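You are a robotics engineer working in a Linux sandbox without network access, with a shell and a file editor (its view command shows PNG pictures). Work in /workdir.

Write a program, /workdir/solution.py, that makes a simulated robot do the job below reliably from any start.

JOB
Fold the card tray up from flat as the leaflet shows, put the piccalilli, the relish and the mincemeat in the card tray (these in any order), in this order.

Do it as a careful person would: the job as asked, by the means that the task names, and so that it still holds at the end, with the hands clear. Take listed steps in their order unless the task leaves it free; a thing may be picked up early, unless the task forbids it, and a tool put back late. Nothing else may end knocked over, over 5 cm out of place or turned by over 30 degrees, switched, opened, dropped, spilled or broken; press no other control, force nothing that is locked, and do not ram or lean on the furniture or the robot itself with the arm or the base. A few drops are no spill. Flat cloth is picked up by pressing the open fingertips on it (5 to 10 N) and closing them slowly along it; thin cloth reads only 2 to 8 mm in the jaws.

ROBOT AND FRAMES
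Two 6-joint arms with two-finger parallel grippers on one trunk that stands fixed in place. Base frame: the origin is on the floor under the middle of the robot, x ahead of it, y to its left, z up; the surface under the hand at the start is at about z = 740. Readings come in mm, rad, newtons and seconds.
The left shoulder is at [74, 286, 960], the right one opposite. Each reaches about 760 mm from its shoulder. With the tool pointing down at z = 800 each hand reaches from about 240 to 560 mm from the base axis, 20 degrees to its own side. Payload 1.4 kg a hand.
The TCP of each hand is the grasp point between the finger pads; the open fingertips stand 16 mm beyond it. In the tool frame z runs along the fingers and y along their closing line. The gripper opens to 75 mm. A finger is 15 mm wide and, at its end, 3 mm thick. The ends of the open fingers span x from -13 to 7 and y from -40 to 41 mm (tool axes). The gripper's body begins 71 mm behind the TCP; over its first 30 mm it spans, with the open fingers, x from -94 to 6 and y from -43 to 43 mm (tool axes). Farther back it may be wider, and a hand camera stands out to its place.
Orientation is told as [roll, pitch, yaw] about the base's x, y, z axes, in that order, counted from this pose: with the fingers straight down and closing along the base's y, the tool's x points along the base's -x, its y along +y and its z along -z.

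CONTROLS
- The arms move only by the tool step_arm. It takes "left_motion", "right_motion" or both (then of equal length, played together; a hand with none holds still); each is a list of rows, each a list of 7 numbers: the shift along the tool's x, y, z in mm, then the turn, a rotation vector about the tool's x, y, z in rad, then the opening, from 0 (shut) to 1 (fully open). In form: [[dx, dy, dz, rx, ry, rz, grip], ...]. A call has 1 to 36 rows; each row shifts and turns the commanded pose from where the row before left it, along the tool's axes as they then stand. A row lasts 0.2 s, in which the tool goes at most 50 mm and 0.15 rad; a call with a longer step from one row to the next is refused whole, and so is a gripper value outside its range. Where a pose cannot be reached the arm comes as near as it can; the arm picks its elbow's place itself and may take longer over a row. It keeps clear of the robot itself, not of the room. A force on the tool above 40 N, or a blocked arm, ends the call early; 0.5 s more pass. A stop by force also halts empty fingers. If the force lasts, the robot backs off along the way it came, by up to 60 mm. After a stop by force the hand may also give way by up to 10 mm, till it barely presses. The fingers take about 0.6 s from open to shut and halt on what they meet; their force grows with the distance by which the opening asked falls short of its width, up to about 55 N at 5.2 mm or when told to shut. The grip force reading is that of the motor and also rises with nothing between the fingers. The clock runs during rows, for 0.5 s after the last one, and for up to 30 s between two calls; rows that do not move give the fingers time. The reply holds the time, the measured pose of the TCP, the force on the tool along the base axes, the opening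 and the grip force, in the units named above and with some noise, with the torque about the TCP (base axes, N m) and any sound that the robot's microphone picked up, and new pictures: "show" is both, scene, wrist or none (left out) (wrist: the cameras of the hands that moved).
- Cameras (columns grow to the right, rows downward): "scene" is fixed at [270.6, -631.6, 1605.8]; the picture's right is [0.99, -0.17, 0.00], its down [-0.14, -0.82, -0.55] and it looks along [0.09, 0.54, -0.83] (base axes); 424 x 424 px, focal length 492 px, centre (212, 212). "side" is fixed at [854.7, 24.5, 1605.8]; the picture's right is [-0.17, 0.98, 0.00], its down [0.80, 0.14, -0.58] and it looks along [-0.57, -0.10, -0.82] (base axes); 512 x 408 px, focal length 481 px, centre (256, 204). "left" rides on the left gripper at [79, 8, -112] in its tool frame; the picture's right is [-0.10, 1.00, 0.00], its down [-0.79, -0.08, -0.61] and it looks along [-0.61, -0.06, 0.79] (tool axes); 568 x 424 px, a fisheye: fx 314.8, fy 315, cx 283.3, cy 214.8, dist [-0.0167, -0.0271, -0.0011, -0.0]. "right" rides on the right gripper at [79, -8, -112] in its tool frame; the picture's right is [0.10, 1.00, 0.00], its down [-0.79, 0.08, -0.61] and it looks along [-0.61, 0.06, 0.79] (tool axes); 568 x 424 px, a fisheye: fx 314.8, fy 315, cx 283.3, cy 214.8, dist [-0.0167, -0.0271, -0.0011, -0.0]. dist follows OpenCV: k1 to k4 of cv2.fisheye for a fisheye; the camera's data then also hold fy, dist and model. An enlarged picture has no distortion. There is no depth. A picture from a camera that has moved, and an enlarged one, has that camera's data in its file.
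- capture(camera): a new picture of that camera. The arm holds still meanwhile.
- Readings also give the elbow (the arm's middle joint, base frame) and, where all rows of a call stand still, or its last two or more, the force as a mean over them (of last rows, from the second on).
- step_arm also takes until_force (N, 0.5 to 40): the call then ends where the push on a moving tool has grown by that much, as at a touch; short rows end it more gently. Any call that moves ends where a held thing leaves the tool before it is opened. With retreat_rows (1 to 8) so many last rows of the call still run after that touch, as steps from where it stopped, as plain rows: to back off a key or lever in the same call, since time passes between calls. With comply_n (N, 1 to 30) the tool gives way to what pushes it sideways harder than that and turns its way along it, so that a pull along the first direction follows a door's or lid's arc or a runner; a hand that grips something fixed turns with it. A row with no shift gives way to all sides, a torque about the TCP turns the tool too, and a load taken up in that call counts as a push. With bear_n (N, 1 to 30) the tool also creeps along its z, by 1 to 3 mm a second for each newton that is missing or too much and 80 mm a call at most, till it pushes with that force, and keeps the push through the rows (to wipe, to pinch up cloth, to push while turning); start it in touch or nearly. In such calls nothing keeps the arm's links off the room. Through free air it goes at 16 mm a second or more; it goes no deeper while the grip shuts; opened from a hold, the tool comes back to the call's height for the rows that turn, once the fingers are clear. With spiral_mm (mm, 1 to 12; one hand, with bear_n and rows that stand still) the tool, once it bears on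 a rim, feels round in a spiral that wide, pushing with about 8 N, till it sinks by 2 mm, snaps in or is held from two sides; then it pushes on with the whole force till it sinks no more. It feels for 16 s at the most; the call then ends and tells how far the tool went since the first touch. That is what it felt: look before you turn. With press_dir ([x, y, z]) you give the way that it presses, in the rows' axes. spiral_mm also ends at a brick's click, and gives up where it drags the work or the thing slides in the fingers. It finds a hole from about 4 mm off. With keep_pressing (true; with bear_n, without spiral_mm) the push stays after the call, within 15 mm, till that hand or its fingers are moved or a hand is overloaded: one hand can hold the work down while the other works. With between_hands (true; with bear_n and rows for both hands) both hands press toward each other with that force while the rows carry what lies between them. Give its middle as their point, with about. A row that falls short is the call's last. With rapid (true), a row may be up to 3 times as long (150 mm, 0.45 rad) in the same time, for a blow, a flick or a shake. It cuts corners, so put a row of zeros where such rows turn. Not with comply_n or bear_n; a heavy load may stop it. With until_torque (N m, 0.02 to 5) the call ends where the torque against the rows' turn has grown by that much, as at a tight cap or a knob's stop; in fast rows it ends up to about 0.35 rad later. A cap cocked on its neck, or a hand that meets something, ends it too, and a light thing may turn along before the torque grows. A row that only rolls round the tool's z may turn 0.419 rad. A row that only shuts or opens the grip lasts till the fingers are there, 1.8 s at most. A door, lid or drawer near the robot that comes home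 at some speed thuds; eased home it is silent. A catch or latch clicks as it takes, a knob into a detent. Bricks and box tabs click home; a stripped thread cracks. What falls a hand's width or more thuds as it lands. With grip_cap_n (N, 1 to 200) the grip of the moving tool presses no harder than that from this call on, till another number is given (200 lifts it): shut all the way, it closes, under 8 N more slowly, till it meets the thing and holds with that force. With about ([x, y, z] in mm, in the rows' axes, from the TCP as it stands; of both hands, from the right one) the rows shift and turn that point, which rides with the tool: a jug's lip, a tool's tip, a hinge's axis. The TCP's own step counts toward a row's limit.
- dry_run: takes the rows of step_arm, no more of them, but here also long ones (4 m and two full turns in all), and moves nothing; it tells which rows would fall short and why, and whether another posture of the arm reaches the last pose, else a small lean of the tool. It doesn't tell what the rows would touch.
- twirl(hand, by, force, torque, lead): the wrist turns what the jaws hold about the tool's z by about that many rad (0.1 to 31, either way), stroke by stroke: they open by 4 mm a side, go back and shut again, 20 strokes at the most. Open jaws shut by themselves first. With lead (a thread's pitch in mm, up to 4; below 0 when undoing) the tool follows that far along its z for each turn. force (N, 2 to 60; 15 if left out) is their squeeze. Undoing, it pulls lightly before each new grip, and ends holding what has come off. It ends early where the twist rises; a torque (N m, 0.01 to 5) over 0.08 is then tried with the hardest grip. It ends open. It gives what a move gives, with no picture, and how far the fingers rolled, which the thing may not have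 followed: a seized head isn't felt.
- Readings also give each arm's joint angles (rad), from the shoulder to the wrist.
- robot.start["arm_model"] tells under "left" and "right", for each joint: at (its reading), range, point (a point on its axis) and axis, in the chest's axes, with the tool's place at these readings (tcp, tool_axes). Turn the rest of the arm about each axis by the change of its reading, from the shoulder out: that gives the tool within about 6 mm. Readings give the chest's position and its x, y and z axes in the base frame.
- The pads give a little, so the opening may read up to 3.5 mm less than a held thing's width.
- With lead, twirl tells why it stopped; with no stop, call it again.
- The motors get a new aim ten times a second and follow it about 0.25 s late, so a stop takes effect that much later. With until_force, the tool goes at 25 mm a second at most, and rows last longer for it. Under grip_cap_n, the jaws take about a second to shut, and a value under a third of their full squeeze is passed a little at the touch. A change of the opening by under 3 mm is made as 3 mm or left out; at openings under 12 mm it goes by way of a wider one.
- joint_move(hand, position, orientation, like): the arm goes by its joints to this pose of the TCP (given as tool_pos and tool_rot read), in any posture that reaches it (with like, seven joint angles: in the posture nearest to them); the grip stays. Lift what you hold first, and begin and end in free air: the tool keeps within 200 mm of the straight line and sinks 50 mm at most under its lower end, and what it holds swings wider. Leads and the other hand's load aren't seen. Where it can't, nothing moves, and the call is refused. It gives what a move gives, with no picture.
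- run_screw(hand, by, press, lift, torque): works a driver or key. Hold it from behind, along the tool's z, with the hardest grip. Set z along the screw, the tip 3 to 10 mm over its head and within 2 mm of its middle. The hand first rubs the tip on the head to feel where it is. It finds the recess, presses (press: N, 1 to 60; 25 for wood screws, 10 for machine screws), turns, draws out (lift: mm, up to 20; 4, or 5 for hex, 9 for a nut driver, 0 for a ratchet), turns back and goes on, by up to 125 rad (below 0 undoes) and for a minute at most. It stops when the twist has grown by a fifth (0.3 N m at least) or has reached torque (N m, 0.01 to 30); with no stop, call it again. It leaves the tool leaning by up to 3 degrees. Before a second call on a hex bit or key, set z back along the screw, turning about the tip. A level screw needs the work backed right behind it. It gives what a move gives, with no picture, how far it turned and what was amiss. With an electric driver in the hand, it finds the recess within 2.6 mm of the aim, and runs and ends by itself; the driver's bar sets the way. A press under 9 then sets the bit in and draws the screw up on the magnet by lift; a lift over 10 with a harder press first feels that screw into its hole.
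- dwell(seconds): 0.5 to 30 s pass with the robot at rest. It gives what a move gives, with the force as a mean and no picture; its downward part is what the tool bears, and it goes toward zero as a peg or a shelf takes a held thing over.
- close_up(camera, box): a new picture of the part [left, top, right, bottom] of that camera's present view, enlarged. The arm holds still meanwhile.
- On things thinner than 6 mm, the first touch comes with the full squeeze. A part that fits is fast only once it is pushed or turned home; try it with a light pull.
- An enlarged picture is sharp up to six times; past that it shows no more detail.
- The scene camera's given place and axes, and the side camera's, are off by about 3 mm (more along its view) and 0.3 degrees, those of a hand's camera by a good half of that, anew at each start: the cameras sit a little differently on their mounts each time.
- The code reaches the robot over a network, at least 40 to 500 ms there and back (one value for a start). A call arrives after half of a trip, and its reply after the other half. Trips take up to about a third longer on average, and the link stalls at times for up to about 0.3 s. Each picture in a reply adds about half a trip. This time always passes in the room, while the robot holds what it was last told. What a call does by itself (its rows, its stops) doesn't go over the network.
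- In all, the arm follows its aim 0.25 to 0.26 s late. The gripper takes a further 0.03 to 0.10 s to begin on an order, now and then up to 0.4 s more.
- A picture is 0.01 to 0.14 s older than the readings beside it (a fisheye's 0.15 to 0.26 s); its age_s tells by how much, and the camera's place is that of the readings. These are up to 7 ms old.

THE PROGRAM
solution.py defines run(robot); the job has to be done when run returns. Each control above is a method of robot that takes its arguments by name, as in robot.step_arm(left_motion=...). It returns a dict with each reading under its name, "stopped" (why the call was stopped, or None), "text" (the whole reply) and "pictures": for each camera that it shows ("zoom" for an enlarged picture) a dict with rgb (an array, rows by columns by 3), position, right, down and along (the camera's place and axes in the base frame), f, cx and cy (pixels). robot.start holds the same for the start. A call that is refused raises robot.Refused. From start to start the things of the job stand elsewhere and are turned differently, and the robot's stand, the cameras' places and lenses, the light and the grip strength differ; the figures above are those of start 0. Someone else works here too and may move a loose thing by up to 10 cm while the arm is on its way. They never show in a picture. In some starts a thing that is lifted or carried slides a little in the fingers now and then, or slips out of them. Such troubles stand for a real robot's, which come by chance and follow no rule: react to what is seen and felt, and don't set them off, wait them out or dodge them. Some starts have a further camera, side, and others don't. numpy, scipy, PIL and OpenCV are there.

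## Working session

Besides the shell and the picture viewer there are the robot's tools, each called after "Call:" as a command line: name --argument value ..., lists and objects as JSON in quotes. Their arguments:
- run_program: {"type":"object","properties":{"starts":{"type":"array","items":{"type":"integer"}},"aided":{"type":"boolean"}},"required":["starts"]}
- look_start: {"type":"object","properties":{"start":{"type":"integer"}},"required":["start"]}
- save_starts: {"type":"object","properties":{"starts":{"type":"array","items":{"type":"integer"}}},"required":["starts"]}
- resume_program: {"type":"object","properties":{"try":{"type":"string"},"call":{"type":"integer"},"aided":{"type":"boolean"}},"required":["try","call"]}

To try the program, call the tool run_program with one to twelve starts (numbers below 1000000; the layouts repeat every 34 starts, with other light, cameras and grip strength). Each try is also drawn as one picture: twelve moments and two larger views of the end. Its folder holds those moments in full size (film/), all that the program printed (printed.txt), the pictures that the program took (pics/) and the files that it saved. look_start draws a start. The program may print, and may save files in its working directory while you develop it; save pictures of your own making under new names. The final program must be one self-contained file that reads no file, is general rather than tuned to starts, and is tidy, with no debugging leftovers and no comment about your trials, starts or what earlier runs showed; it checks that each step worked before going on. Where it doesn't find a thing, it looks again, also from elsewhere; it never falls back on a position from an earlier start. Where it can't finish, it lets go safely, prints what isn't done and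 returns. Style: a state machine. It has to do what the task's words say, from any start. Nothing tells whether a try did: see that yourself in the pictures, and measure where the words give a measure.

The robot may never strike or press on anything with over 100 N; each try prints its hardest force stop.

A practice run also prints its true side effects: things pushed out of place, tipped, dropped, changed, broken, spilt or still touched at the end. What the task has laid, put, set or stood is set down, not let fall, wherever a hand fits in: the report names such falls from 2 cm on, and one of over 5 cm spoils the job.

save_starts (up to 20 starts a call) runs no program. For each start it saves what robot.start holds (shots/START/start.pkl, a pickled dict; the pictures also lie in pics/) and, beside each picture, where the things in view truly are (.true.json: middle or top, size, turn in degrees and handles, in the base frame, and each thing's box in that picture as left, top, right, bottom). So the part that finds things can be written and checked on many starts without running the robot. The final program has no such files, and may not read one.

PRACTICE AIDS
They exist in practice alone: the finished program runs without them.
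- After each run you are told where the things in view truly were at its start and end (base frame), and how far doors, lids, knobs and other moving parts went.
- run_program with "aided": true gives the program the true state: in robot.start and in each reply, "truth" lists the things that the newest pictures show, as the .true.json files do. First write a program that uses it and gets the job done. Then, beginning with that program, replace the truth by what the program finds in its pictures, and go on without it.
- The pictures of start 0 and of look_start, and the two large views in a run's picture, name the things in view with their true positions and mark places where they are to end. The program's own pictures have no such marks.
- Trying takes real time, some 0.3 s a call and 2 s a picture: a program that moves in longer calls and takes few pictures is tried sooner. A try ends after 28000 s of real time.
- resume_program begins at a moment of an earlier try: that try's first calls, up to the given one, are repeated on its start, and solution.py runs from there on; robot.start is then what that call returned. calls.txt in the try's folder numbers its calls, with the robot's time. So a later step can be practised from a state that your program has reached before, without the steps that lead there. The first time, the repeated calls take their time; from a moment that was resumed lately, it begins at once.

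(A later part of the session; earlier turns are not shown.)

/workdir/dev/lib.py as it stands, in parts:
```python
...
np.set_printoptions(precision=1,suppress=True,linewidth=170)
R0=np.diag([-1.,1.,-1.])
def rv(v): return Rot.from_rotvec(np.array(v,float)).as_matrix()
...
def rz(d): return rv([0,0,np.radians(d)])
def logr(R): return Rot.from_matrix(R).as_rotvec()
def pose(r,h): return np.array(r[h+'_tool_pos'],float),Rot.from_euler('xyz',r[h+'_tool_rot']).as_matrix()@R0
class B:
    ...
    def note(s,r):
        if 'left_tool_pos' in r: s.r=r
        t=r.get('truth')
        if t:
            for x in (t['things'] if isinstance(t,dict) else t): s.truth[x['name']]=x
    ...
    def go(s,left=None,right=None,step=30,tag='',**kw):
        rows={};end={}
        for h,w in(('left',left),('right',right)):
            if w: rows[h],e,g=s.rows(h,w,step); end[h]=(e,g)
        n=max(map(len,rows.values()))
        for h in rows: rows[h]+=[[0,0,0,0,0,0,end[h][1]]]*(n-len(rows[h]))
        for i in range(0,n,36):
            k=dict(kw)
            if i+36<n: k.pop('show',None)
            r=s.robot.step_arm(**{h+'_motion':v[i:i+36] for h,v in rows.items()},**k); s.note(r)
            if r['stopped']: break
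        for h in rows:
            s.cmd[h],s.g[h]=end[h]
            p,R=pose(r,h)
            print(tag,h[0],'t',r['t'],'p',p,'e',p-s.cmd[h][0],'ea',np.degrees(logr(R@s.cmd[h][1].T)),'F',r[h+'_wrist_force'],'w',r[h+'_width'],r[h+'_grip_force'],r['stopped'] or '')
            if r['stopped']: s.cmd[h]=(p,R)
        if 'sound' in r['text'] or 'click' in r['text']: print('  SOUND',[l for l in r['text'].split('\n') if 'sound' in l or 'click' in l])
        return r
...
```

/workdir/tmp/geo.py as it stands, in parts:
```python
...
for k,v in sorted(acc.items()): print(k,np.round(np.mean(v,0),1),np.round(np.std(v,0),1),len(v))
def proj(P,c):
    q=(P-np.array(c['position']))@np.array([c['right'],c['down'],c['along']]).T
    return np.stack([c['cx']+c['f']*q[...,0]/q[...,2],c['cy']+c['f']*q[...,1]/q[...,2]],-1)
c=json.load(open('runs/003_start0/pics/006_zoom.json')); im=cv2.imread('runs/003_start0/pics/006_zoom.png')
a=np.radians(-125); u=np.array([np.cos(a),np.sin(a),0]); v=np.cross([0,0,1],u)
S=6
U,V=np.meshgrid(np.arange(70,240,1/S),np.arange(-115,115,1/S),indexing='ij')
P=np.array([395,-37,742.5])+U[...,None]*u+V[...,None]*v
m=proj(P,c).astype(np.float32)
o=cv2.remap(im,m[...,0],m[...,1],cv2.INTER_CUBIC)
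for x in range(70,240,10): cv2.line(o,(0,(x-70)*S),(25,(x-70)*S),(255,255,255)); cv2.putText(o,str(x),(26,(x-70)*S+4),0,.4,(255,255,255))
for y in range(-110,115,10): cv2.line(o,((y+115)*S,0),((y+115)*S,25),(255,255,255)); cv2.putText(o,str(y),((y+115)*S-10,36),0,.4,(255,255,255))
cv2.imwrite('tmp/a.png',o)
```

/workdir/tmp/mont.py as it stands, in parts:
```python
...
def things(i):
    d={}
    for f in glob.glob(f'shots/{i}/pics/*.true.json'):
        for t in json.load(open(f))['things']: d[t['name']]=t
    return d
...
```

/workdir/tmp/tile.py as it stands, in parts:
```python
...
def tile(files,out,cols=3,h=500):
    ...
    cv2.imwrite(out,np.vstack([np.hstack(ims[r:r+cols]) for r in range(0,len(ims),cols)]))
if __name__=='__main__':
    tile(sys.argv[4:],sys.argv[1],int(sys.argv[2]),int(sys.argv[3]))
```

View /workdir/tmp/a.png

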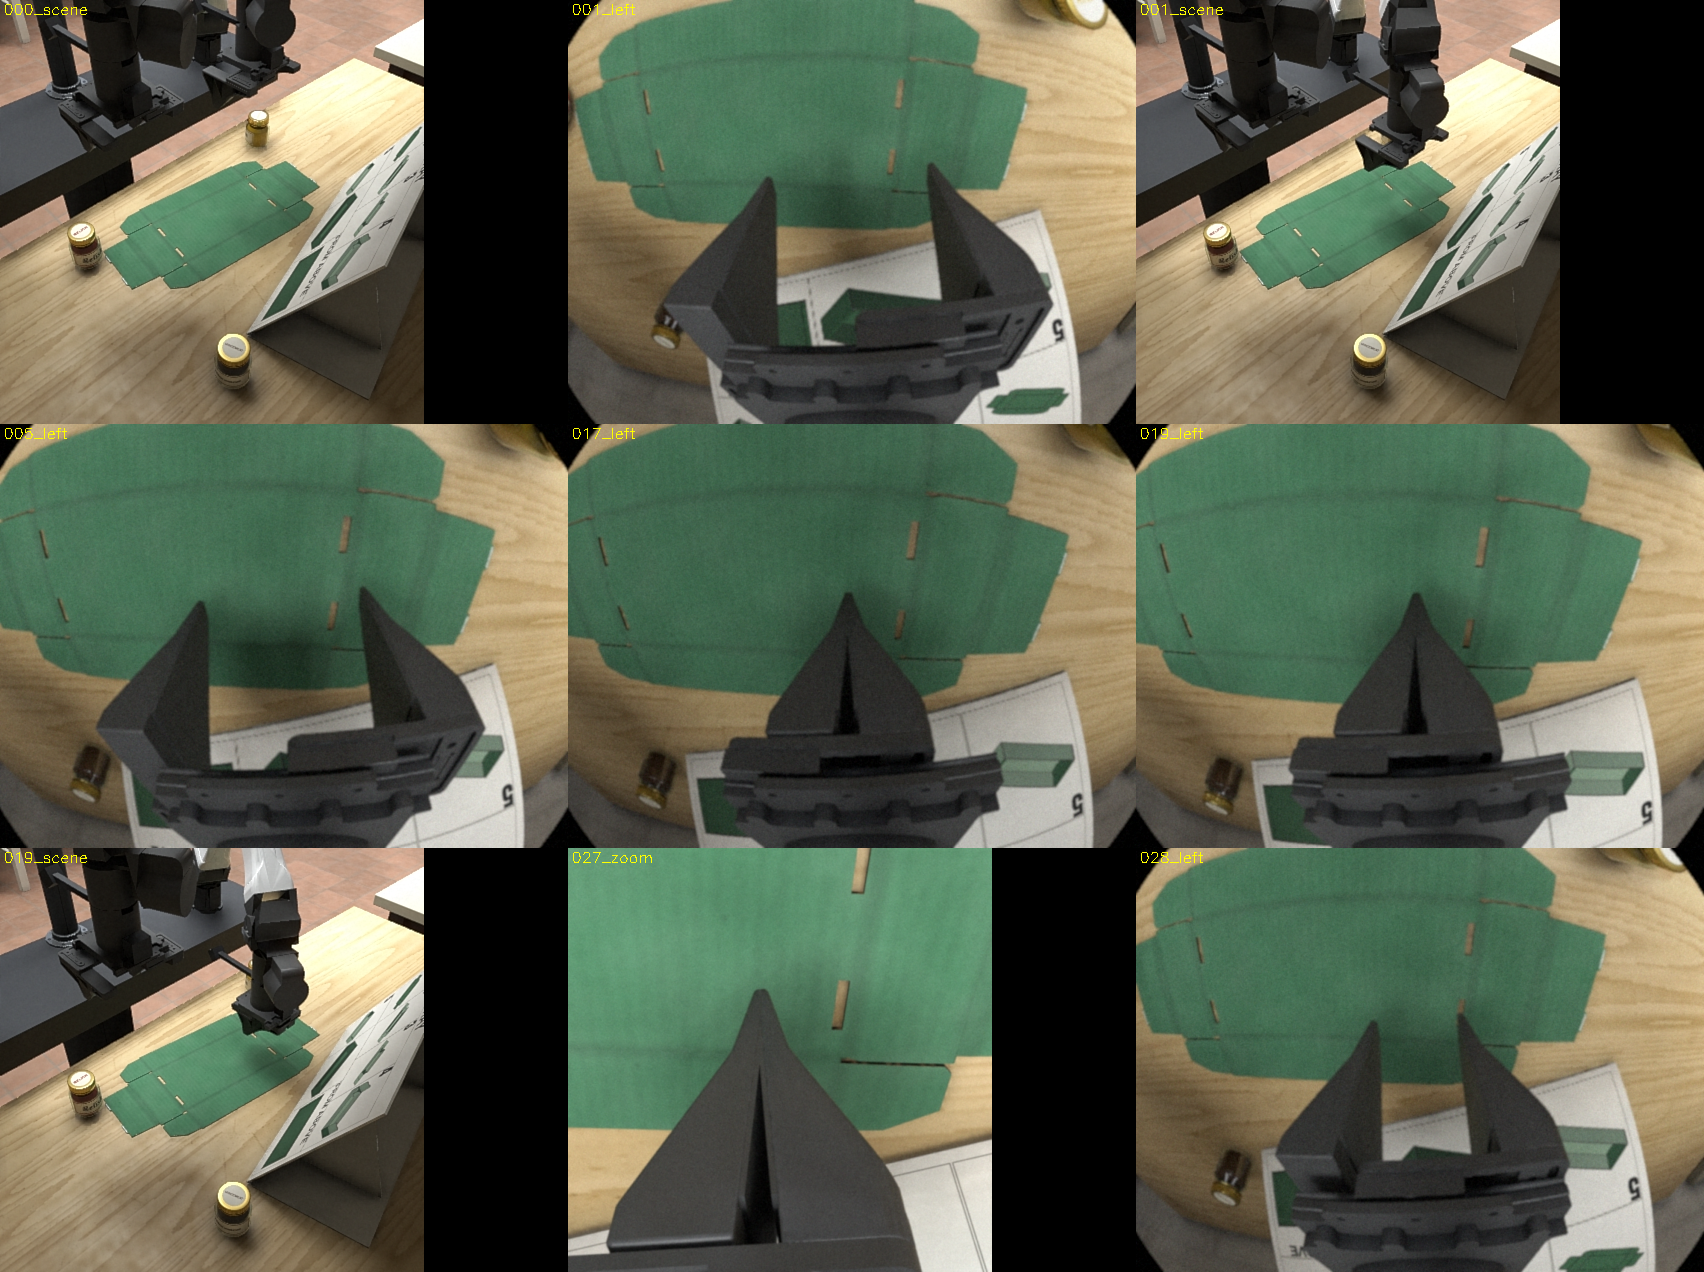

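```bash
cd /workdir; python3 - <<'E'
s=open('dev/lib.py').read()
s=s.replace("R0=np.diag","""import builtins
_L=open('log.txt','w')
def print(*a,**k):
    builtins.print(*a,file=_L,flush=True)
R0=np.diag""",1)
s=s.replace("r['stopped'] or '')","(r['stopped'] or '')[:60])")
s+='''
def proj(P,c):
    q=(np.asarray(P,float)-np.array(c['position']))@np.array([c['right'],c['down'],c['along']]).T
    if c.get('model')=='fisheye':
        r=np.hypot(q[...,0],q[...,1])+1e-9; t=np.arctan2(r,q[...,2]); k=c['dist']
        d=t*(1+k[0]*t**2+k[1]*t**4+k[2]*t**6+k[3]*t**8)/r
        return np.stack([c['cx']+c['f']*q[...,0]*d,c['cy']+c['fy']*q[...,1]*d],-1)
    return np.stack([c['cx']+c['f']*q[...,0]/q[...,2],c['cy']+c['f']*q[...,1]/q[...,2]],-1)
def zoom(b,cam,P,half):
    c=b.robot.start['pictures'][cam] if not hasattr(b,'cams') else b.cams[cam]
    m=proj(P,c); d=np.linalg.norm(np.array(P)-c['position']); w=half*c['f']/d; H,W=c['rgb'].shape[:2]
    r=b.robot.close_up(camera=cam,box=[int(max(0,m[0]-w)),int(max(0,m[1]-w)),int(min(W,m[0]+w)),int(min(H,m[1]+w))]); b.note(r)
    return r
# arm model
PTS=np.array([[60,0,-41],[80,0,0],[80,0,264],[20,0,509],[-19.5,0,583],[20,0,618.3]],float)
AXS=np.array([[0,0,1],[0,1,0],[0,1,0],[0,1,0],[1,0,0],[0,0,1]],float)
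LO=np.array([-2.58,-1.536,0.035,-1.536,-1.536,-2.059]);HI=np.array([2.58,2.059,3.054,1.536,1.536,2.059])
def fk(q,h):
    R=np.eye(3);t=np.array([0,300. if h=='left' else -300.,960]);ps=[];ax=[]
    for j in range(6):
        ps.append(R@PTS[j]+t);ax.append(R@AXS[j]);r=rv(AXS[j]*q[j]);t=R@(PTS[j]-r@PTS[j])+t;R=R@r
    return R@[64,0,749.3]+t,R,np.array(ps),np.array(ax)
def ik(p,R,h):
    y=300 if h=='left' else -300
    q=np.array([np.arctan2(p[1]-y,p[0]-60),.6,1.6,.8,0,0])
    for it in range(60):
        P,Q,ps,ax=fk(q,h); e=np.r_[p-P,200*logr(R@Q.T)]
        if np.abs(e).max()<.05: break
        J=np.vstack([np.cross(ax,P-ps).T,200*ax.T]); d=J.T@np.linalg.solve(J@J.T+100*np.eye(6),e)
        q=q+d*min(1,.4/np.abs(d).max()); q[2]=max(q[2],.25)
    return q,np.abs(e).max(),min((q-LO).min(),(HI-q).min())
'''
open('dev/lib.py','w').write(s)
E
cat > dev/e2.py <<'E'
def run(robot):
    b=B(robot); h='left'
    P=np.array([380,120,960.])
    k=0
    for cam in ('scene','side'):
      c=robot.start['pictures'][cam]; d=P-c['position']; d/=np.linalg.norm(d); print(cam,c['position'],d)
      for ax in (1,0):
        best=None
        for sg in (1,-1):
          for a in range(0,360,10):
            z=np.array([0,0,-1.]); z-=d*(z@d); z/=np.linalg.norm(z); z=rv(d*np.radians(a))@z
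            R=np.stack([np.cross(sg*d,z),sg*d,z],1) if ax==1 else np.stack([sg*d,np.cross(z,sg*d),z],1)
            q,e,m=ik(P,R,h)
            if e<1 and m>.1 and z[2]<-.2 and (best is None or m>best[0]): best=(m,R)
        if best is None: print('none'); continue
        for g in (0.5,0):
            r=b.go(left=[(P,best[1],g)])
            p,R=pose(r,h); z=zoom(b,cam,p-R[:,2]*(35 if g else 50),85 if g else 140)
            pickle.dump((p,R,z['pictures']['zoom'],ax),open(f'v{k}.pkl','wb')); k+=1
        b.go(left=[(P,R0,1)])
E
cat dev/lib.py dev/e2.py > solution.py
```

```text
(no output)
```

Call:
run_program --starts '[16]'

```text
start 16: the program ran to its end; ended at 16 s after 10 calls; force stops 0; side effects: none; picture: runs/005_start16/film.png
truly, at the start (base frame, mm): card tray middle [423.0, -80.0, 741.0], turned -88.0 degrees; piccalilli middle [611.0, 129.0, 775.0], turned -23.0 degrees; card tray inside top [427.0, -80.0, 743.0], turned -88.0 degrees; relish middle [663.0, -196.0, 775.0], turned 135.0 degrees; mincemeat middle [625.0, 16.0, 775.0], turned 20.0 degrees; card tray right front ear middle [349.0, -217.0, 741.0], turned to 0.0 degrees (shut 90.0, open 0.0); card tray right outer wall middle [428.0, -217.0, 741.0], turned to 0.0 degrees (shut 90.0, open 0.0); card tray right wall top middle [429.0, -244.0, 741.0], turned to -0.0 degrees (shut 90.0, open 0.0); card tray front wall middle [342.0, -83.0, 741.0], turned to -0.0 degrees (shut 90.0, open 0.0); card tray right inner wall middle [431.0, -271.0, 741.0], turned to -0.0 degrees (shut 90.0, open 0.0); card tray right back ear middle [507.0, -211.0, 741.0], turned to -0.0 degrees (shut 90.0, open 0.0); card tray back wall middle [503.0, -76.0, 741.0], turned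 to -0.0 degrees (shut 90.0, open 0.0); card tray left front ear middle [338.0, 51.0, 741.0], turned to -0.0 degrees (shut 90.0, open 0.0); card tray left outer wall middle [417.0, 58.0, 741.0], turned to 0.0 degrees (shut 90.0, open 0.0); card tray left wall top middle [416.0, 85.0, 741.0], turned to -0.0 degrees (shut 90.0, open 0.0); card tray left inner wall middle [415.0, 112.0, 741.0], turned to -0.0 degrees (shut 90.0, open 0.0)
truly, at the end (base frame, mm): card tray middle [423.0, -80.0, 741.0], turned -88.0 degrees; piccalilli middle [611.0, 129.0, 775.0], turned -23.0 degrees; card tray inside top [427.0, -80.0, 743.0], turned -88.0 degrees; relish middle [663.0, -196.0, 775.0], turned 135.0 degrees; mincemeat middle [625.0, 16.0, 775.0], turned 20.0 degrees; card tray right front ear middle [349.0, -217.0, 741.0], turned to 0.0 degrees (shut 90.0, open 0.0); card tray right outer wall middle [428.0, -217.0, 741.0], turned to 0.0 degrees (shut 90.0, open 0.0); card tray right wall top middle [429.0, -244.0, 741.0], turned to -0.0 degrees (shut 90.0, open 0.0); card tray front wall middle [342.0, -83.0, 741.0], turned to -0.0 degrees (shut 90.0, open 0.0); card tray right inner wall middle [431.0, -271.0, 741.0], turned to -0.0 degrees (shut 90.0, open 0.0); card tray left inner wall middle [415.0, 112.0, 741.0], turned to -0.0 degrees (shut 90.0, open 0.0); card tray left wall top middle [416.0, 85.0, 741.0], turned to -0.0 degrees (shut 90.0, open 0.0); card tray left front ear middle [338.0, 51.0, 741.0], turned to -0.0 degrees (shut 90.0, open 0.0); card tray left outer wall middle [417.0, 58.0, 741.0], turned to 0.0 degrees (shut 90.0, open 0.0); card tray right back ear middle [507.0, -211.0, 741.0], turned to -0.0 degrees (shut 90.0, open 0.0); card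 tray left back ear middle [496.0, 58.0, 741.0], turned to 0.0 degrees (shut 90.0, open 0.0)
truly, parts that move: card tray right front ear turns from 90 (shut) to 0 (open) degrees: 0 at the start, 0 to 0 on the way, 0 at the end; card tray right outer wall turns from 90 (shut) to 0 (open) degrees: 0 at the start, 0 to 0 on the way, 0 at the end; card tray right wall top turns from 90 (shut) to 0 (open) degrees: -0 at the start, -0 to -0 on the way, -0 at the end; card tray front wall turns from 90 (shut) to 0 (open) degrees: -0 at the start, -0 to -0 on the way, -0 at the end; card tray right inner wall turns from 90 (shut) to 0 (open) degrees: -0 at the start, -0 to -0 on the way, -0 at the end; card tray right back ear turns from 90 (shut) to 0 (open) degrees: -0 at the start, -0 to -0 on the way, -0 at the end; card tray back wall turns from 90 (shut) to 0 (open) degrees: -0 at the start, -0 to -0 on the way, -0 at the end; card tray left front ear turns from 90 (shut) to 0 (open) degrees: -0 at the start, -0 to -0 on the way, -0 at the end
```

```bash
cd /workdir; cat runs/005_start16/log.txt | cut -c1-150; cat > tmp/fing.py <<'E'
import pickle,glob,numpy as np,cv2,sys
sys.path.insert(0,'tmp'); from tile import tile
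exec(open('dev/lib.py').read().replace("open('log.txt','w')","__import__('sys').stdout"))
ims=[]
for f in sorted(glob.glob('runs/005_start16/v*.pkl')):
    p,R,c,ax=pickle.load(open(f,'rb'))
    S=3
    A,Z=np.meshgrid(np.arange(-130,130,1/S),np.arange(-170,40,1/S))
    P=p+A[...,None]*R[:,1-ax]+Z[...,None]*R[:,2]
    m=proj(P,c).astype(np.float32)
    o=cv2.remap(c['rgb'][...,::-1],m[...,0],m[...,1],cv2.INTER_CUBIC)
    o=(255*(o/255.)**.55).astype(np.uint8)
    g=o.copy()
    for a in range(-120,130,20): cv2.line(g,((a+130)*S,0),((a+130)*S,700),(0,255,255) if a==0 else (255,200,0)); cv2.putText(o,str(a),((a+130)*S-10,625),0,.4,(0,0,255))
    for z in range(-160,40,20): cv2.line(g,(0,(z+170)*S),(800,(z+170)*S),(0,255,255) if z==0 else (255,200,0)); cv2.putText(o,str(z),(0,(z+170)*S),0,.4,(0,0,255))
    ims.append(cv2.addWeighted(o,.75,g,.25,0))
tile(ims,'tmp/a.png',2,630)
E
python3 tmp/fing.py
```

```text
scene [ 365.6  547.1 1565.1] [ 0.  -0.6 -0.8]
 l t 3.5 p [380.8 118.8 959.6] e [ 0.8 -1.2 -0.4] ea [-0.6  0.1  0. ] F [0.4, 2.1, 2.5] w 38.1 0.1 
 l t 4.7 p [380.1 119.9 959.7] e [ 0.1 -0.1 -0.3] ea [-0.3  0.2  0. ] F [1.4, 1.4, 1.8] w 0.0 40.9 
 l t 7.6 p [380.2 120.8 960.3] e [0.2 0.8 0.3] ea [ 0.2 -0.2  0.3] F [-6.3, 2.4, -2.2] w 75.0 0.1 
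 l t 9.6 p [378.6 120.5 959.1] e [-1.4  0.5 -0.9] ea [-66.9  -4.8  83.3] F [-0.8, 1.3, -0.2] w 67.1 0.1 
 l t 11.0 p [379.  120.9 958.7] e [-1.   0.9 -1.3] ea [-66.8  -4.7  83. ] F [-2.6, 1.6, -1.8] w 0.0 39.9 
 l t 15.5 p [378.8 122.3 958. ] e [-1.2  2.3 -2. ] ea [-66.1  -4.9  82.3] F [4.0, -0.1, -0.3] w 75.0 0.0 
side [ -90.9  881.1 2138.2] [ 0.3 -0.5 -0.8]
none
none
```

View /workdir/tmp/a.png

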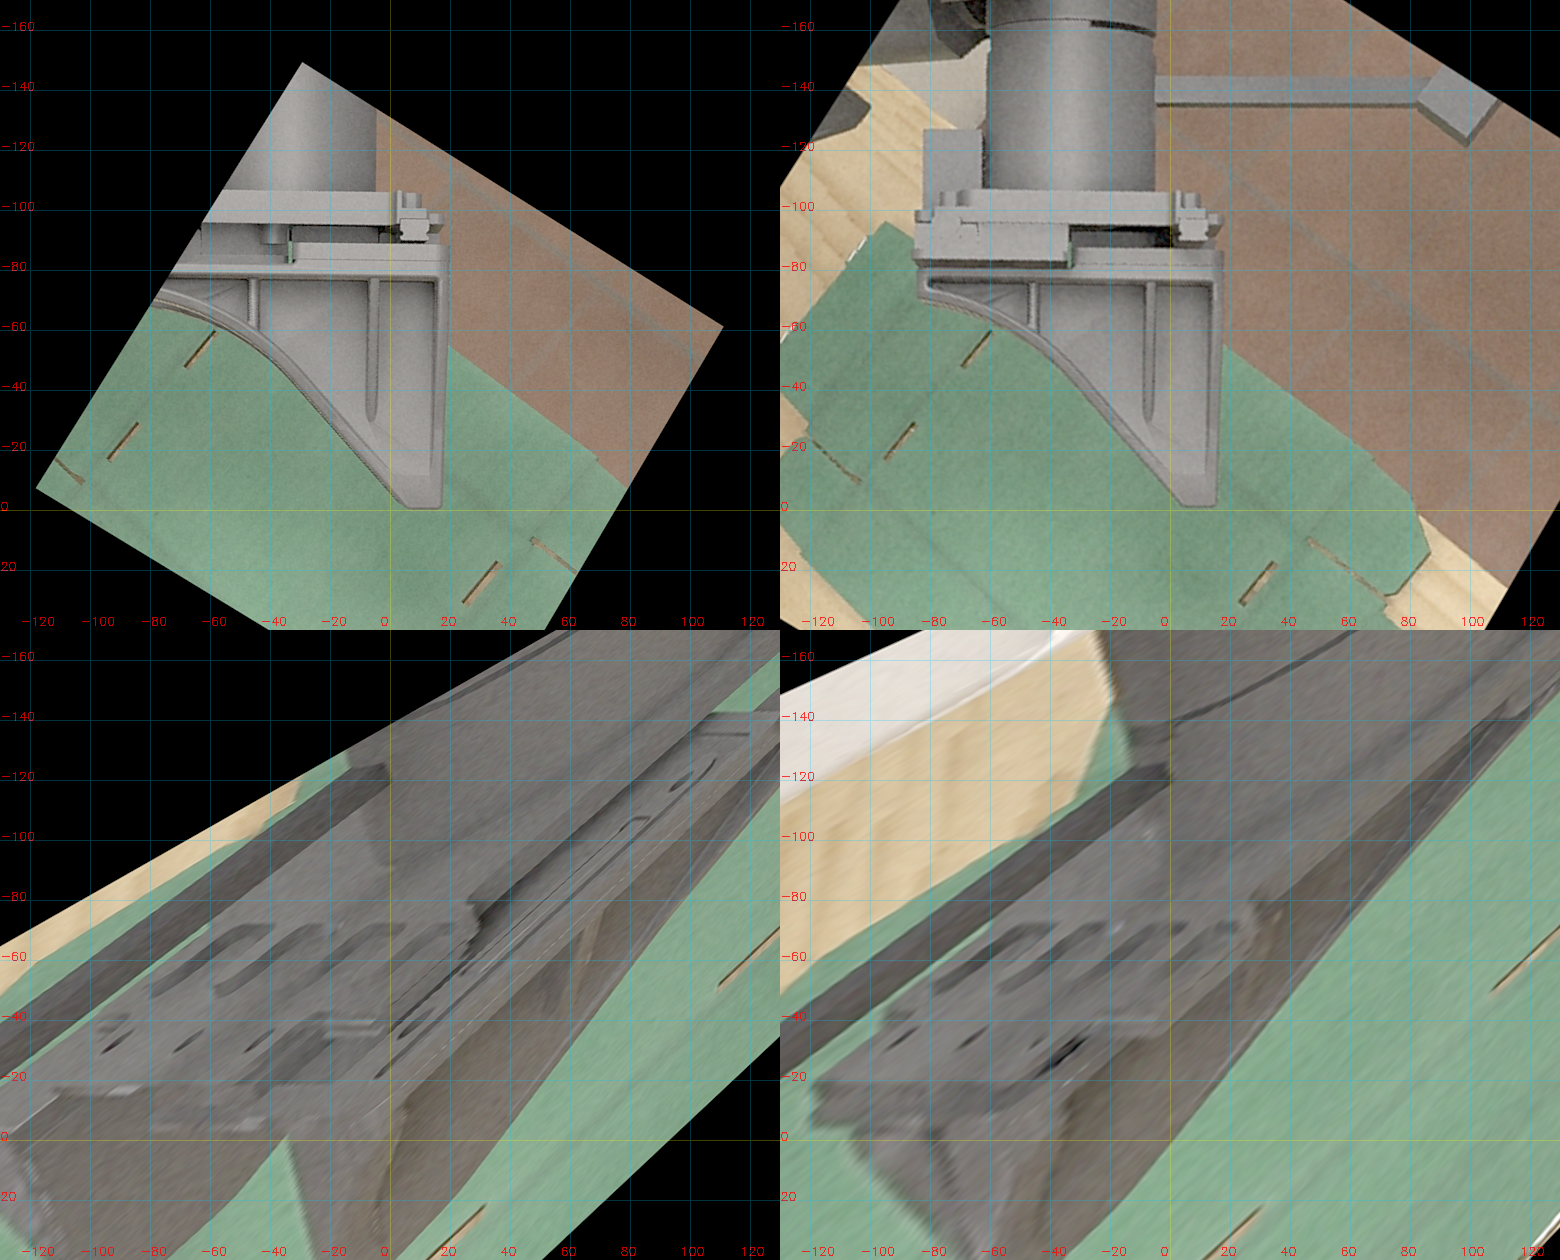

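```bash
cd /workdir; cat > dev/vis.py <<'E'
from scipy import ndimage as ndi
from scipy.optimize import least_squares
QUART=[(0,105),(110,105),(110,102.5),(137,101),(162,87),(162,64),(158,60),None,(161.3,58.3),(161.3,54),(214.2,51.3),(214.2,41),None,(214.2,19),(214.2,0)]
def outline(step=5):
    P=[];N=[]
    for su in(1,-1):
        for sv in(1,-1):
            for a,b in zip(QUART,QUART[1:]):
                if a is None or b is None: continue
                a=np.array(a,float);b=np.array(b,float);L=np.linalg.norm(b-a)
                if L<8: continue
                d=(b-a)/L;n=np.array([-d[1],d[0]])
                for t in np.linspace(3,L-3,int(L/step)):
                    P.append([*((a+d*t)*[su,sv]),1]);N.append([*(n*[su,sv]),0])
    return np.array(P),np.array(N)
OP,ON=outline()
def greenness(rgb):
    f=rgb.astype(np.float32)
    return (f[...,1]-f[...,0])/(f[...,1]+f[...,0]+12)
def camT(c,x,pivot=None):
    R=rv(x[3:]); p=np.array(c['position'],float); pv=p if pivot is None else pivot
    d=dict(c); d['position']=pv+R@(p-pv)+x[:3]
    for k in('right','down','along'): d[k]=R@np.array(c[k])
    return d
def samp(im,m): return ndi.map_coordinates(im,[m[...,1]-.5,m[...,0]-.5],order=1,cval=np.nan)
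def edges(c,P,N,reach):
    f=c['rgb'].astype(np.float32); G=f[...,1]-f[...,0]; g=greenness(c['rgb'])
    m=proj(P,c); t=proj(P+np.cross([0,0,1],N),c)-m; n=np.stack([t[:,1],-t[:,0]],1); n/=np.linalg.norm(n,axis=1)[:,None]
    n*=np.sign(((proj(P+N,c)-m)*n).sum(1))[:,None]
    s=np.arange(-reach-3,reach+3.01,.5); pts=m[:,None]+s[None,:,None]*n[:,None]
    v=samp(G,pts); w=samp(g,pts)
    d=v[:,2:-10]*0
    ok=(w[:,:-12]>.06)&(w[:,12:]<-.04)
    d=np.nan_to_num(v[:,4:-8]-v[:,8:-4])*ok
    k=d.argmax(1); i=np.arange(len(k)); good=(d[i,k]>3)&(k>0)&(k<d.shape[1]-1); k=np.clip(k,1,d.shape[1]-2)
    a,b,e=d[i,k-1],d[i,k],d[i,k+1]; off=s[6+k]+.5*np.clip(.5*(a-e)/(a-2*b+e-1e-6),-1,1)
    return m+off[:,None]*n,n,good
def pnp(c,centre,yaw,pivot,x0=None):
    P=OP@rz(yaw).T+centre; N=ON@rz(yaw).T; x=np.zeros(6) if x0 is None else x0
    for reach in(40,25,12,6,3,3):
        e,n,ok=edges(camT(c,x,pivot),P,N,reach)
        f=lambda x:np.r_[((proj(P[ok],camT(c,x,pivot))-e[ok])*n[ok]).sum(1),x[:3]/20,x[3:]/.1]
        x=least_squares(f,x,loss='cauchy',f_scale=max(.5,reach/6),x_scale=[1,1,1,.005,.005,.005]).x
    r=f(x)[:-6]
    return x,ok.sum(),np.median(np.abs(r))
E
cat > tmp/p1.py <<'E'
import json,sys,glob
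exec(open('dev/lib.py').read().replace("open('log.txt','w')","sys.stdout")); exec(open('dev/vis.py').read())
sys.path.insert(0,'tmp'); from mont import things
def load(f):
    c=json.load(open(f[:-4]+'.json')); c['rgb']=cv2.imread(f)[...,::-1].copy(); return c
def traypose(i):
    d=things(i); c=np.array(d['card tray']['centre']); c[2]=740; return c,d['card tray']['yaw']
def tcp(c,h):
    s=1 if h=='left' else -1
    A=np.array([[-.1*s,1,0],[-.79,-.08*s,-.61],[-.61,-.06*s,.79]]); B_=np.array([c['right'],c['down'],c['along']])
    R=B_.T@A; return np.array(c['position'])-R@[79,8*s,-112]
if __name__=='__main__':
  for f in sorted(glob.glob('runs/004_start19/pics/*left.png')):
    c=load(f); p=tcp(c,'left'); x,n,r=pnp(c,*traypose(19),p); print(f[-12:],p,x[:3],np.degrees(x[3:]),n,round(r,2))
  for i in range(0,34,2):
    for h in('left','right'):
      c=load(f'shots/{i}/pics/000_{h}.png'); p=tcp(c,h); x,n,r=pnp(c,*traypose(i),p); print(i,h,p,x[:3],np.degrees(x[3:]),n,round(r,2))
E
python3 tmp/p1.py
```

```text
000_left.png [307.7 130.1 952.3] [-2.9 -0.9  0.7] [ 0.4 -1.5  1.3] 191 0.2
001_left.png [359.4 117.9 852.3] [-5.1  0.8  8. ] [ 0.4 -1.3  1. ] 159 0.24
005_left.png [361.1 118.4 802.6] [-1.2 -0.6  5.6] [ 0.4 -1.1  1.1] 116 0.27
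017_left.png [359.  120.1 792.1] [ 0.9 -0.5  6.1] [ 0.4 -1.   1.2] 118 0.26
019_left.png [359.1 120.6 790. ] [ 0.  -0.2  0.1] [ 0.3 -1.   1.2] 117 0.23
028_left.png [362.9 119.  848. ] [-0.6  0.3 -6.1] [ 0.3 -1.4  1.2] 141 0.27
0 left [270.1  45.3 999.3] [-4.3  2.3 -2.9] [-1.5  0.8 -1.4] 168 0.15
0 right [ 219.5 -508.2  985. ] [-5.8  8.3  2.7] [ 0.2  1.6 -5. ] 171 0.08
2 left [272.   45.2 950.6] [ 5.6 18.4 -1.3] [ 5.6  2.8 -0.7] 170 0.1
2 right [ 294.9 -261.9 1006.9] [-2.7  2.9 -0.1] [ 1.  -4.4 -0.5] 187 0.11
4 left [263.1  70.2 979.1] [-1.2  5.4 -0.1] [1.9 0.2 1.3] 175 0.16
4 right [ 306.8 -128.7  954.1] [-3.7  0.6  3.4] [-1.2 -1.4 -0.8] 178 0.16
6 left [ 306.9  132.2 1001.3] [-5.2  0.1  2.2] [-0.3 -0.6 -3.6] 189 0.16
6 right [ 302.9 -147.3 1010.4] [-4.8  3.3  1.3] [-0.2 -0.8 -0.9] 194 0.16
8 left [ 266.1   58.3 1010.5] [ 1.5  6.3 -5.6] [ 1.9 -0.1 -1.5] 182 0.09
8 right [ 340.7 -201.6  953.6] [-3.5 -2.7 -1.2] [-0.9  2.4  3.1] 173 0.19
10 left [269.4  53.5 990.2] [ 0.1 11.6 -1. ] [ 3.5  3.3 -1. ] 160 0.1
10 right [ 327.1 -223.4  953.8] [-5.7  2.1  1.4] [ 1.2 -2.   1. ] 177 0.11
12 left [268.2  38.6 953.6] [ -8.4 -15.8  -1.9] [-3.9 -2.4  1.6] 180 0.13
12 right [ 315.5 -236.8  976.5] [-3.2 -0.3 -0.2] [-1.2 -1.8  1.8] 195 0.14
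14 left [297.8 150.5 973.8] [-1.7  5.4 -1. ] [ 0.5  2.1 -1.6] 170 0.11
14 right [ 311.3 -123.2  954. ] [-2.3  2.7 -5.1] [ 0.1 -0.5  0.2] 162 0.08
16 left [ 255.1   98.9 1022.3] [ -8.5 -15.2  -3.4] [-4.  -3.3 -2.3] 182 0.16
16 right [ 353.3 -179.2  953.8] [-2.7 -3.4 -0.7] [-2.8  3.4 -0.2] 184 0.18
18 left [333.8 213.7 952.9] [ 0.7  2.9 -3.5] [3.3 1.3 1.2] 163 0.09
18 right [ 292.2 -413.5  997.9] [-8.7 -9.1  4.8] [-1.6 -3.4 -0.1] 128 0.08
20 left [344.  197.7 953.2] [-0.1 -1.6 -2.2] [ 2.5 -0.5 -5.1] 176 0.15
20 right [326.1 -79.8 953.8] [-0.4 -7.8 -2.8] [-3.5  1.3  3.1] 169 0.13
22 left [274.3  20.7 952.6] [ 3.5  4.4 -4. ] [2.3 1.1 3.4] 160 0.11
22 right [ 211.2 -515.  1025.1] [-3.5 -5.   4.3] [ 0.4 -3.3 -1.2] 151 0.08
24 left [269.4  41.4 991.4] [ 5.   1.7 -6.9] [ 3.3 -3.1  1.8] 170 0.17
24 right [ 347.7 -321.7  953.7] [-0.1  4.4 -0.1] [ 0.8  3.8 -3.8] 174 0.14
26 left [313.  283.4 952.8] [-0.5 -0.1 -0.8] [-0.2 -1.8 -0.8] 165 0.13
26 right [ 296.4 -406.   951.7] [-1.9 -9.9 -3.5] [-1.6 -1.7 -2.5] 78 0.09
28 left [353.5 179.  952.9] [ 0.6  5.2 -3.7] [3.1 2.9 2.1] 170 0.15
28 right [ 328.7 -522.2  954.1] [ 0.3 -3.8  1.8] [ 0.7 -1.6  5.6] 119 0.07
30 left [300.3 145.3 973.1] [-5.   0.   0.5] [-3.5  0.1  0. ] 168 0.13
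30 right [ 273.  -446.9  954.2] [-5.4 -7.1  3. ] [ 0.1 -3.7 -1.1] 132 0.09
32 left [356.2 481.9 951.6] [-4.4  5.5  2.5] [-0.4 -1.2  0.3] 122 0.13
32 right [ 344.1 -196.5  953.8] [-0.2 -2.7 -3.3] [-1.6  3.5 -1. ] 172 0.13
```

```bash
cd /workdir
cat > dev/e3.py <<'E'
def run(robot):
    b=B(robot); t=b.truth['card tray']; C=np.array(t['centre']); rng=np.random.default_rng(1); data=[]
    for h,o,s in(('left','right',1),('right','left',-1)):
        b.go(**{o:[([280,-420*s,1000],R0,1)]})
        n=0; last=0
        for yaw in np.r_[np.linspace(0,-120,8),np.linspace(-120,70,12),np.linspace(60,0,4)]*s:
          for tr in range(200):
            R=rv(np.r_[rng.uniform(-.5,.5,2),0])@rz(yaw)@R0
            P=np.r_[C[:2]+rng.uniform([-110,-60 if s>0 else -200],[60,200 if s>0 else 60]),rng.uniform(840,920)]
            q,e,m=ik(P,R,h)
            if e<1 and m>.15 and q[2]>.5 and R[2,0]>-.3: break
          else: continue
          b.go(**{h:[(P,R,1),(P,R,1,2)]})
          r=robot.capture(camera=h)
          data.append((h,{k:v for k,v in b.r.items() if k not in('pictures','truth')},r['pictures'][h]))
        b.go(**{h:[([300,300*s,950],R0,1)]})
    pickle.dump((b.truth,data),open('cal.pkl','wb'))
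E
cat dev/lib.py dev/e3.py > solution.py
```

```text
(no output)
```

Call:
run_program --starts '[16,2]' --aided true

```text
start 16: the program ran to its end; ended at 119 s after 100 calls; force stops 0; side effects: none; picture: runs/006_start16/film.png
truly, at the start (base frame, mm): card tray middle [423.0, -80.0, 741.0], turned -88.0 degrees; piccalilli middle [611.0, 129.0, 775.0], turned -23.0 degrees; card tray inside top [427.0, -80.0, 743.0], turned -88.0 degrees; relish middle [663.0, -196.0, 775.0], turned 135.0 degrees; mincemeat middle [625.0, 16.0, 775.0], turned 20.0 degrees; card tray right front ear middle [349.0, -217.0, 741.0], turned to 0.0 degrees (shut 90.0, open 0.0); card tray right outer wall middle [428.0, -217.0, 741.0], turned to 0.0 degrees (shut 90.0, open 0.0); card tray right wall top middle [429.0, -244.0, 741.0], turned to -0.0 degrees (shut 90.0, open 0.0); card tray front wall middle [342.0, -83.0, 741.0], turned to -0.0 degrees (shut 90.0, open 0.0); card tray right inner wall middle [431.0, -271.0, 741.0], turned to -0.0 degrees (shut 90.0, open 0.0); card tray right back ear middle [507.0, -211.0, 741.0], turned to -0.0 degrees (shut 90.0, open 0.0); card tray back wall middle [503.0, -76.0, 741.0], turned to -0.0 degrees (shut 90.0, open 0.0); card tray left front ear middle [338.0, 51.0, 741.0], turned to -0.0 degrees (shut 90.0, open 0.0); card tray left outer wall middle [417.0, 58.0, 741.0], turned to 0.0 degrees (shut 90.0, open 0.0); card tray left wall top middle [416.0, 85.0, 741.0], turned to -0.0 degrees (shut 90.0, open 0.0); card tray left inner wall middle [415.0, 112.0, 741.0], turned to -0.0 degrees (shut 90.0, open 0.0)
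truly, at the end (base frame, mm): card tray middle [423.0, -80.0, 741.0], turned -88.0 degrees; piccalilli middle [611.0, 129.0, 775.0], turned -23.0 degrees; card tray inside top [427.0, -80.0, 743.0], turned -88.0 degrees; relish middle [663.0, -196.0, 775.0], turned 135.0 degrees; mincemeat middle [625.0, 16.0, 775.0], turned 20.0 degrees; card tray right front ear middle [349.0, -217.0, 741.0], turned to 0.0 degrees (shut 90.0, open 0.0); card tray right inner wall middle [431.0, -271.0, 741.0], turned to -0.0 degrees (shut 90.0, open 0.0); card tray right wall top middle [429.0, -244.0, 741.0], turned to -0.0 degrees (shut 90.0, open 0.0); card tray right outer wall middle [428.0, -217.0, 741.0], turned to 0.0 degrees (shut 90.0, open 0.0); card tray front wall middle [342.0, -83.0, 741.0], turned to -0.0 degrees (shut 90.0, open 0.0); card tray right back ear middle [507.0, -211.0, 741.0], turned to -0.0 degrees (shut 90.0, open 0.0); card tray back wall middle [503.0, -76.0, 741.0], turned to -0.0 degrees (shut 90.0, open 0.0); card tray left front ear middle [338.0, 51.0, 741.0], turned to -0.0 degrees (shut 90.0, open 0.0); card tray left outer wall middle [417.0, 58.0, 741.0], turned to 0.0 degrees (shut 90.0, open 0.0); card tray left inner wall middle [415.0, 112.0, 741.0], turned to -0.0 degrees (shut 90.0, open 0.0)
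truly, parts that move: card tray right front ear turns from 90 (shut) to 0 (open) degrees: 0 at the start, 0 to 0 on the way, 0 at the end; card tray right outer wall turns from 90 (shut) to 0 (open) degrees: 0 at the start, 0 to 0 on the way, 0 at the end; card tray right wall top turns from 90 (shut) to 0 (open) degrees: -0 at the start, -0 to -0 on the way, -0 at the end; card tray front wall turns from 90 (shut) to 0 (open) degrees: -0 at the start, -0 to -0 on the way, -0 at the end; card tray right inner wall turns from 90 (shut) to 0 (open) degrees: -0 at the start, -0 to -0 on the way, -0 at the end; card tray right back ear turns from 90 (shut) to 0 (open) degrees: -0 at the start, -0 to -0 on the way, -0 at the end; card tray back wall turns from 90 (shut) to 0 (open) degrees: -0 at the start, -0 to -0 on the way, -0 at the end; card tray left front ear turns from 90 (shut) to 0 (open) degrees: -0 at the start, -0 to -0 on the way, -0 at the end

start 2: the program ran to its end; ended at 148 s after 100 calls; force stops 0; side effects: none; picture: runs/006_start2/film.png
truly, at the start (base frame, mm): card tray middle [433.0, -54.0, 741.0], turned 94.0 degrees; piccalilli middle [446.0, 307.0, 775.0], turned -116.0 degrees; card tray inside top [429.0, -54.0, 743.0], turned 94.0 degrees; relish middle [494.0, -391.0, 775.0], turned -99.0 degrees; mincemeat middle [315.0, -364.0, 775.0], turned -59.0 degrees; card tray right back ear middle [345.0, 75.0, 741.0], turned to -0.0 degrees (shut 90.0, open 0.0); card tray back wall middle [353.0, -60.0, 741.0], turned to -0.0 degrees (shut 90.0, open 0.0); card tray right outer wall middle [424.0, 83.0, 741.0], turned to 0.0 degrees (shut 90.0, open 0.0); card tray right wall top middle [422.0, 110.0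, 741.0], turned to -0.0 degrees (shut 90.0, open 0.0); card tray right inner wall middle [420.0, 137.0, 741.0], turned to -0.0 degrees (shut 90.0, open 0.0); card tray left back ear middle [363.0, -194.0, 741.0], turned to 0.0 degrees (shut 90.0, open 0.0); card tray left inner wall middle [446.0, -245.0, 741.0], turned to -0.0 degrees (shut 90.0, open 0.0); card tray right front ear middle [503.0, 85.0, 741.0], turned to 0.0 degrees (shut 90.0, open 0.0); card tray left wall top middle [445.0, -219.0, 741.0], turned to -0.0 degrees (shut 90.0, open 0.0); card tray left outer wall middle [443.0, -191.0, 741.0], turned to 0.0 degrees (shut 90.0, open 0.0); card tray front wall middle [514.0, -49.0, 741.0], turned to -0.0 degrees (shut 90.0, open 0.0)
truly, at the end (base frame, mm): card tray middle [433.0, -54.0, 741.0], turned 94.0 degrees; piccalilli middle [446.0, 307.0, 775.0], turned -116.0 degrees; card tray inside top [429.0, -54.0, 743.0], turned 94.0 degrees; relish middle [494.0, -391.0, 775.0], turned -99.0 degrees; mincemeat middle [315.0, -364.0, 775.0], turned -59.0 degrees; card tray left back ear middle [363.0, -194.0, 741.0], turned to 0.0 degrees (shut 90.0, open 0.0); card tray left inner wall middle [446.0, -245.0, 741.0], turned to -0.0 degrees (shut 90.0, open 0.0); card tray left wall top middle [445.0, -219.0, 741.0], turned to -0.0 degrees (shut 90.0, open 0.0); card tray left outer wall middle [443.0, -191.0, 741.0], turned to 0.0 degrees (shut 90.0, open 0.0); card tray back wall middle [353.0, -60.0, 741.0], turned to -0.0 degrees (shut 90.0, open 0.0); card tray left front ear middle [522.0, -183.0, 741.0], turned to -0.0 degrees (shut 90.0, open 0.0); card tray front wall middle [514.0, -49.0, 741.0], turned to -0.0 degrees (shut 90.0, open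 0.0); card tray right inner wall middle [420.0, 137.0, 741.0], turned to -0.0 degrees (shut 90.0, open 0.0); card tray right wall top middle [422.0, 110.0, 741.0], turned to -0.0 degrees (shut 90.0, open 0.0); card tray right back ear middle [345.0, 75.0, 741.0], turned to -0.0 degrees (shut 90.0, open 0.0); card tray right outer wall middle [424.0, 83.0, 741.0], turned to 0.0 degrees (shut 90.0, open 0.0)
truly, parts that move: card tray right back ear turns from 90 (shut) to 0 (open) degrees: -0 at the start, -0 to -0 on the way, -0 at the end; card tray back wall turns from 90 (shut) to 0 (open) degrees: -0 at the start, -0 to -0 on the way, -0 at the end; card tray right outer wall turns from 90 (shut) to 0 (open) degrees: 0 at the start, 0 to 0 on the way, 0 at the end; card tray right wall top turns from 90 (shut) to 0 (open) degrees: -0 at the start, -0 to -0 on the way, -0 at the end; card tray right inner wall turns from 90 (shut) to 0 (open) degrees: -0 at the start, -0 to -0 on the way, -0 at the end; card tray left back ear turns from 90 (shut) to 0 (open) degrees: 0 at the start, 0 to 0 on the way, 0 at the end; card tray left inner wall turns from 90 (shut) to 0 (open) degrees: -0 at the start, -0 to -0 on the way, -0 at the end; card tray right front ear turns from 90 (shut) to 0 (open) degrees: 0 at the start, 0 to 0 on the way, 0 at the end
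```

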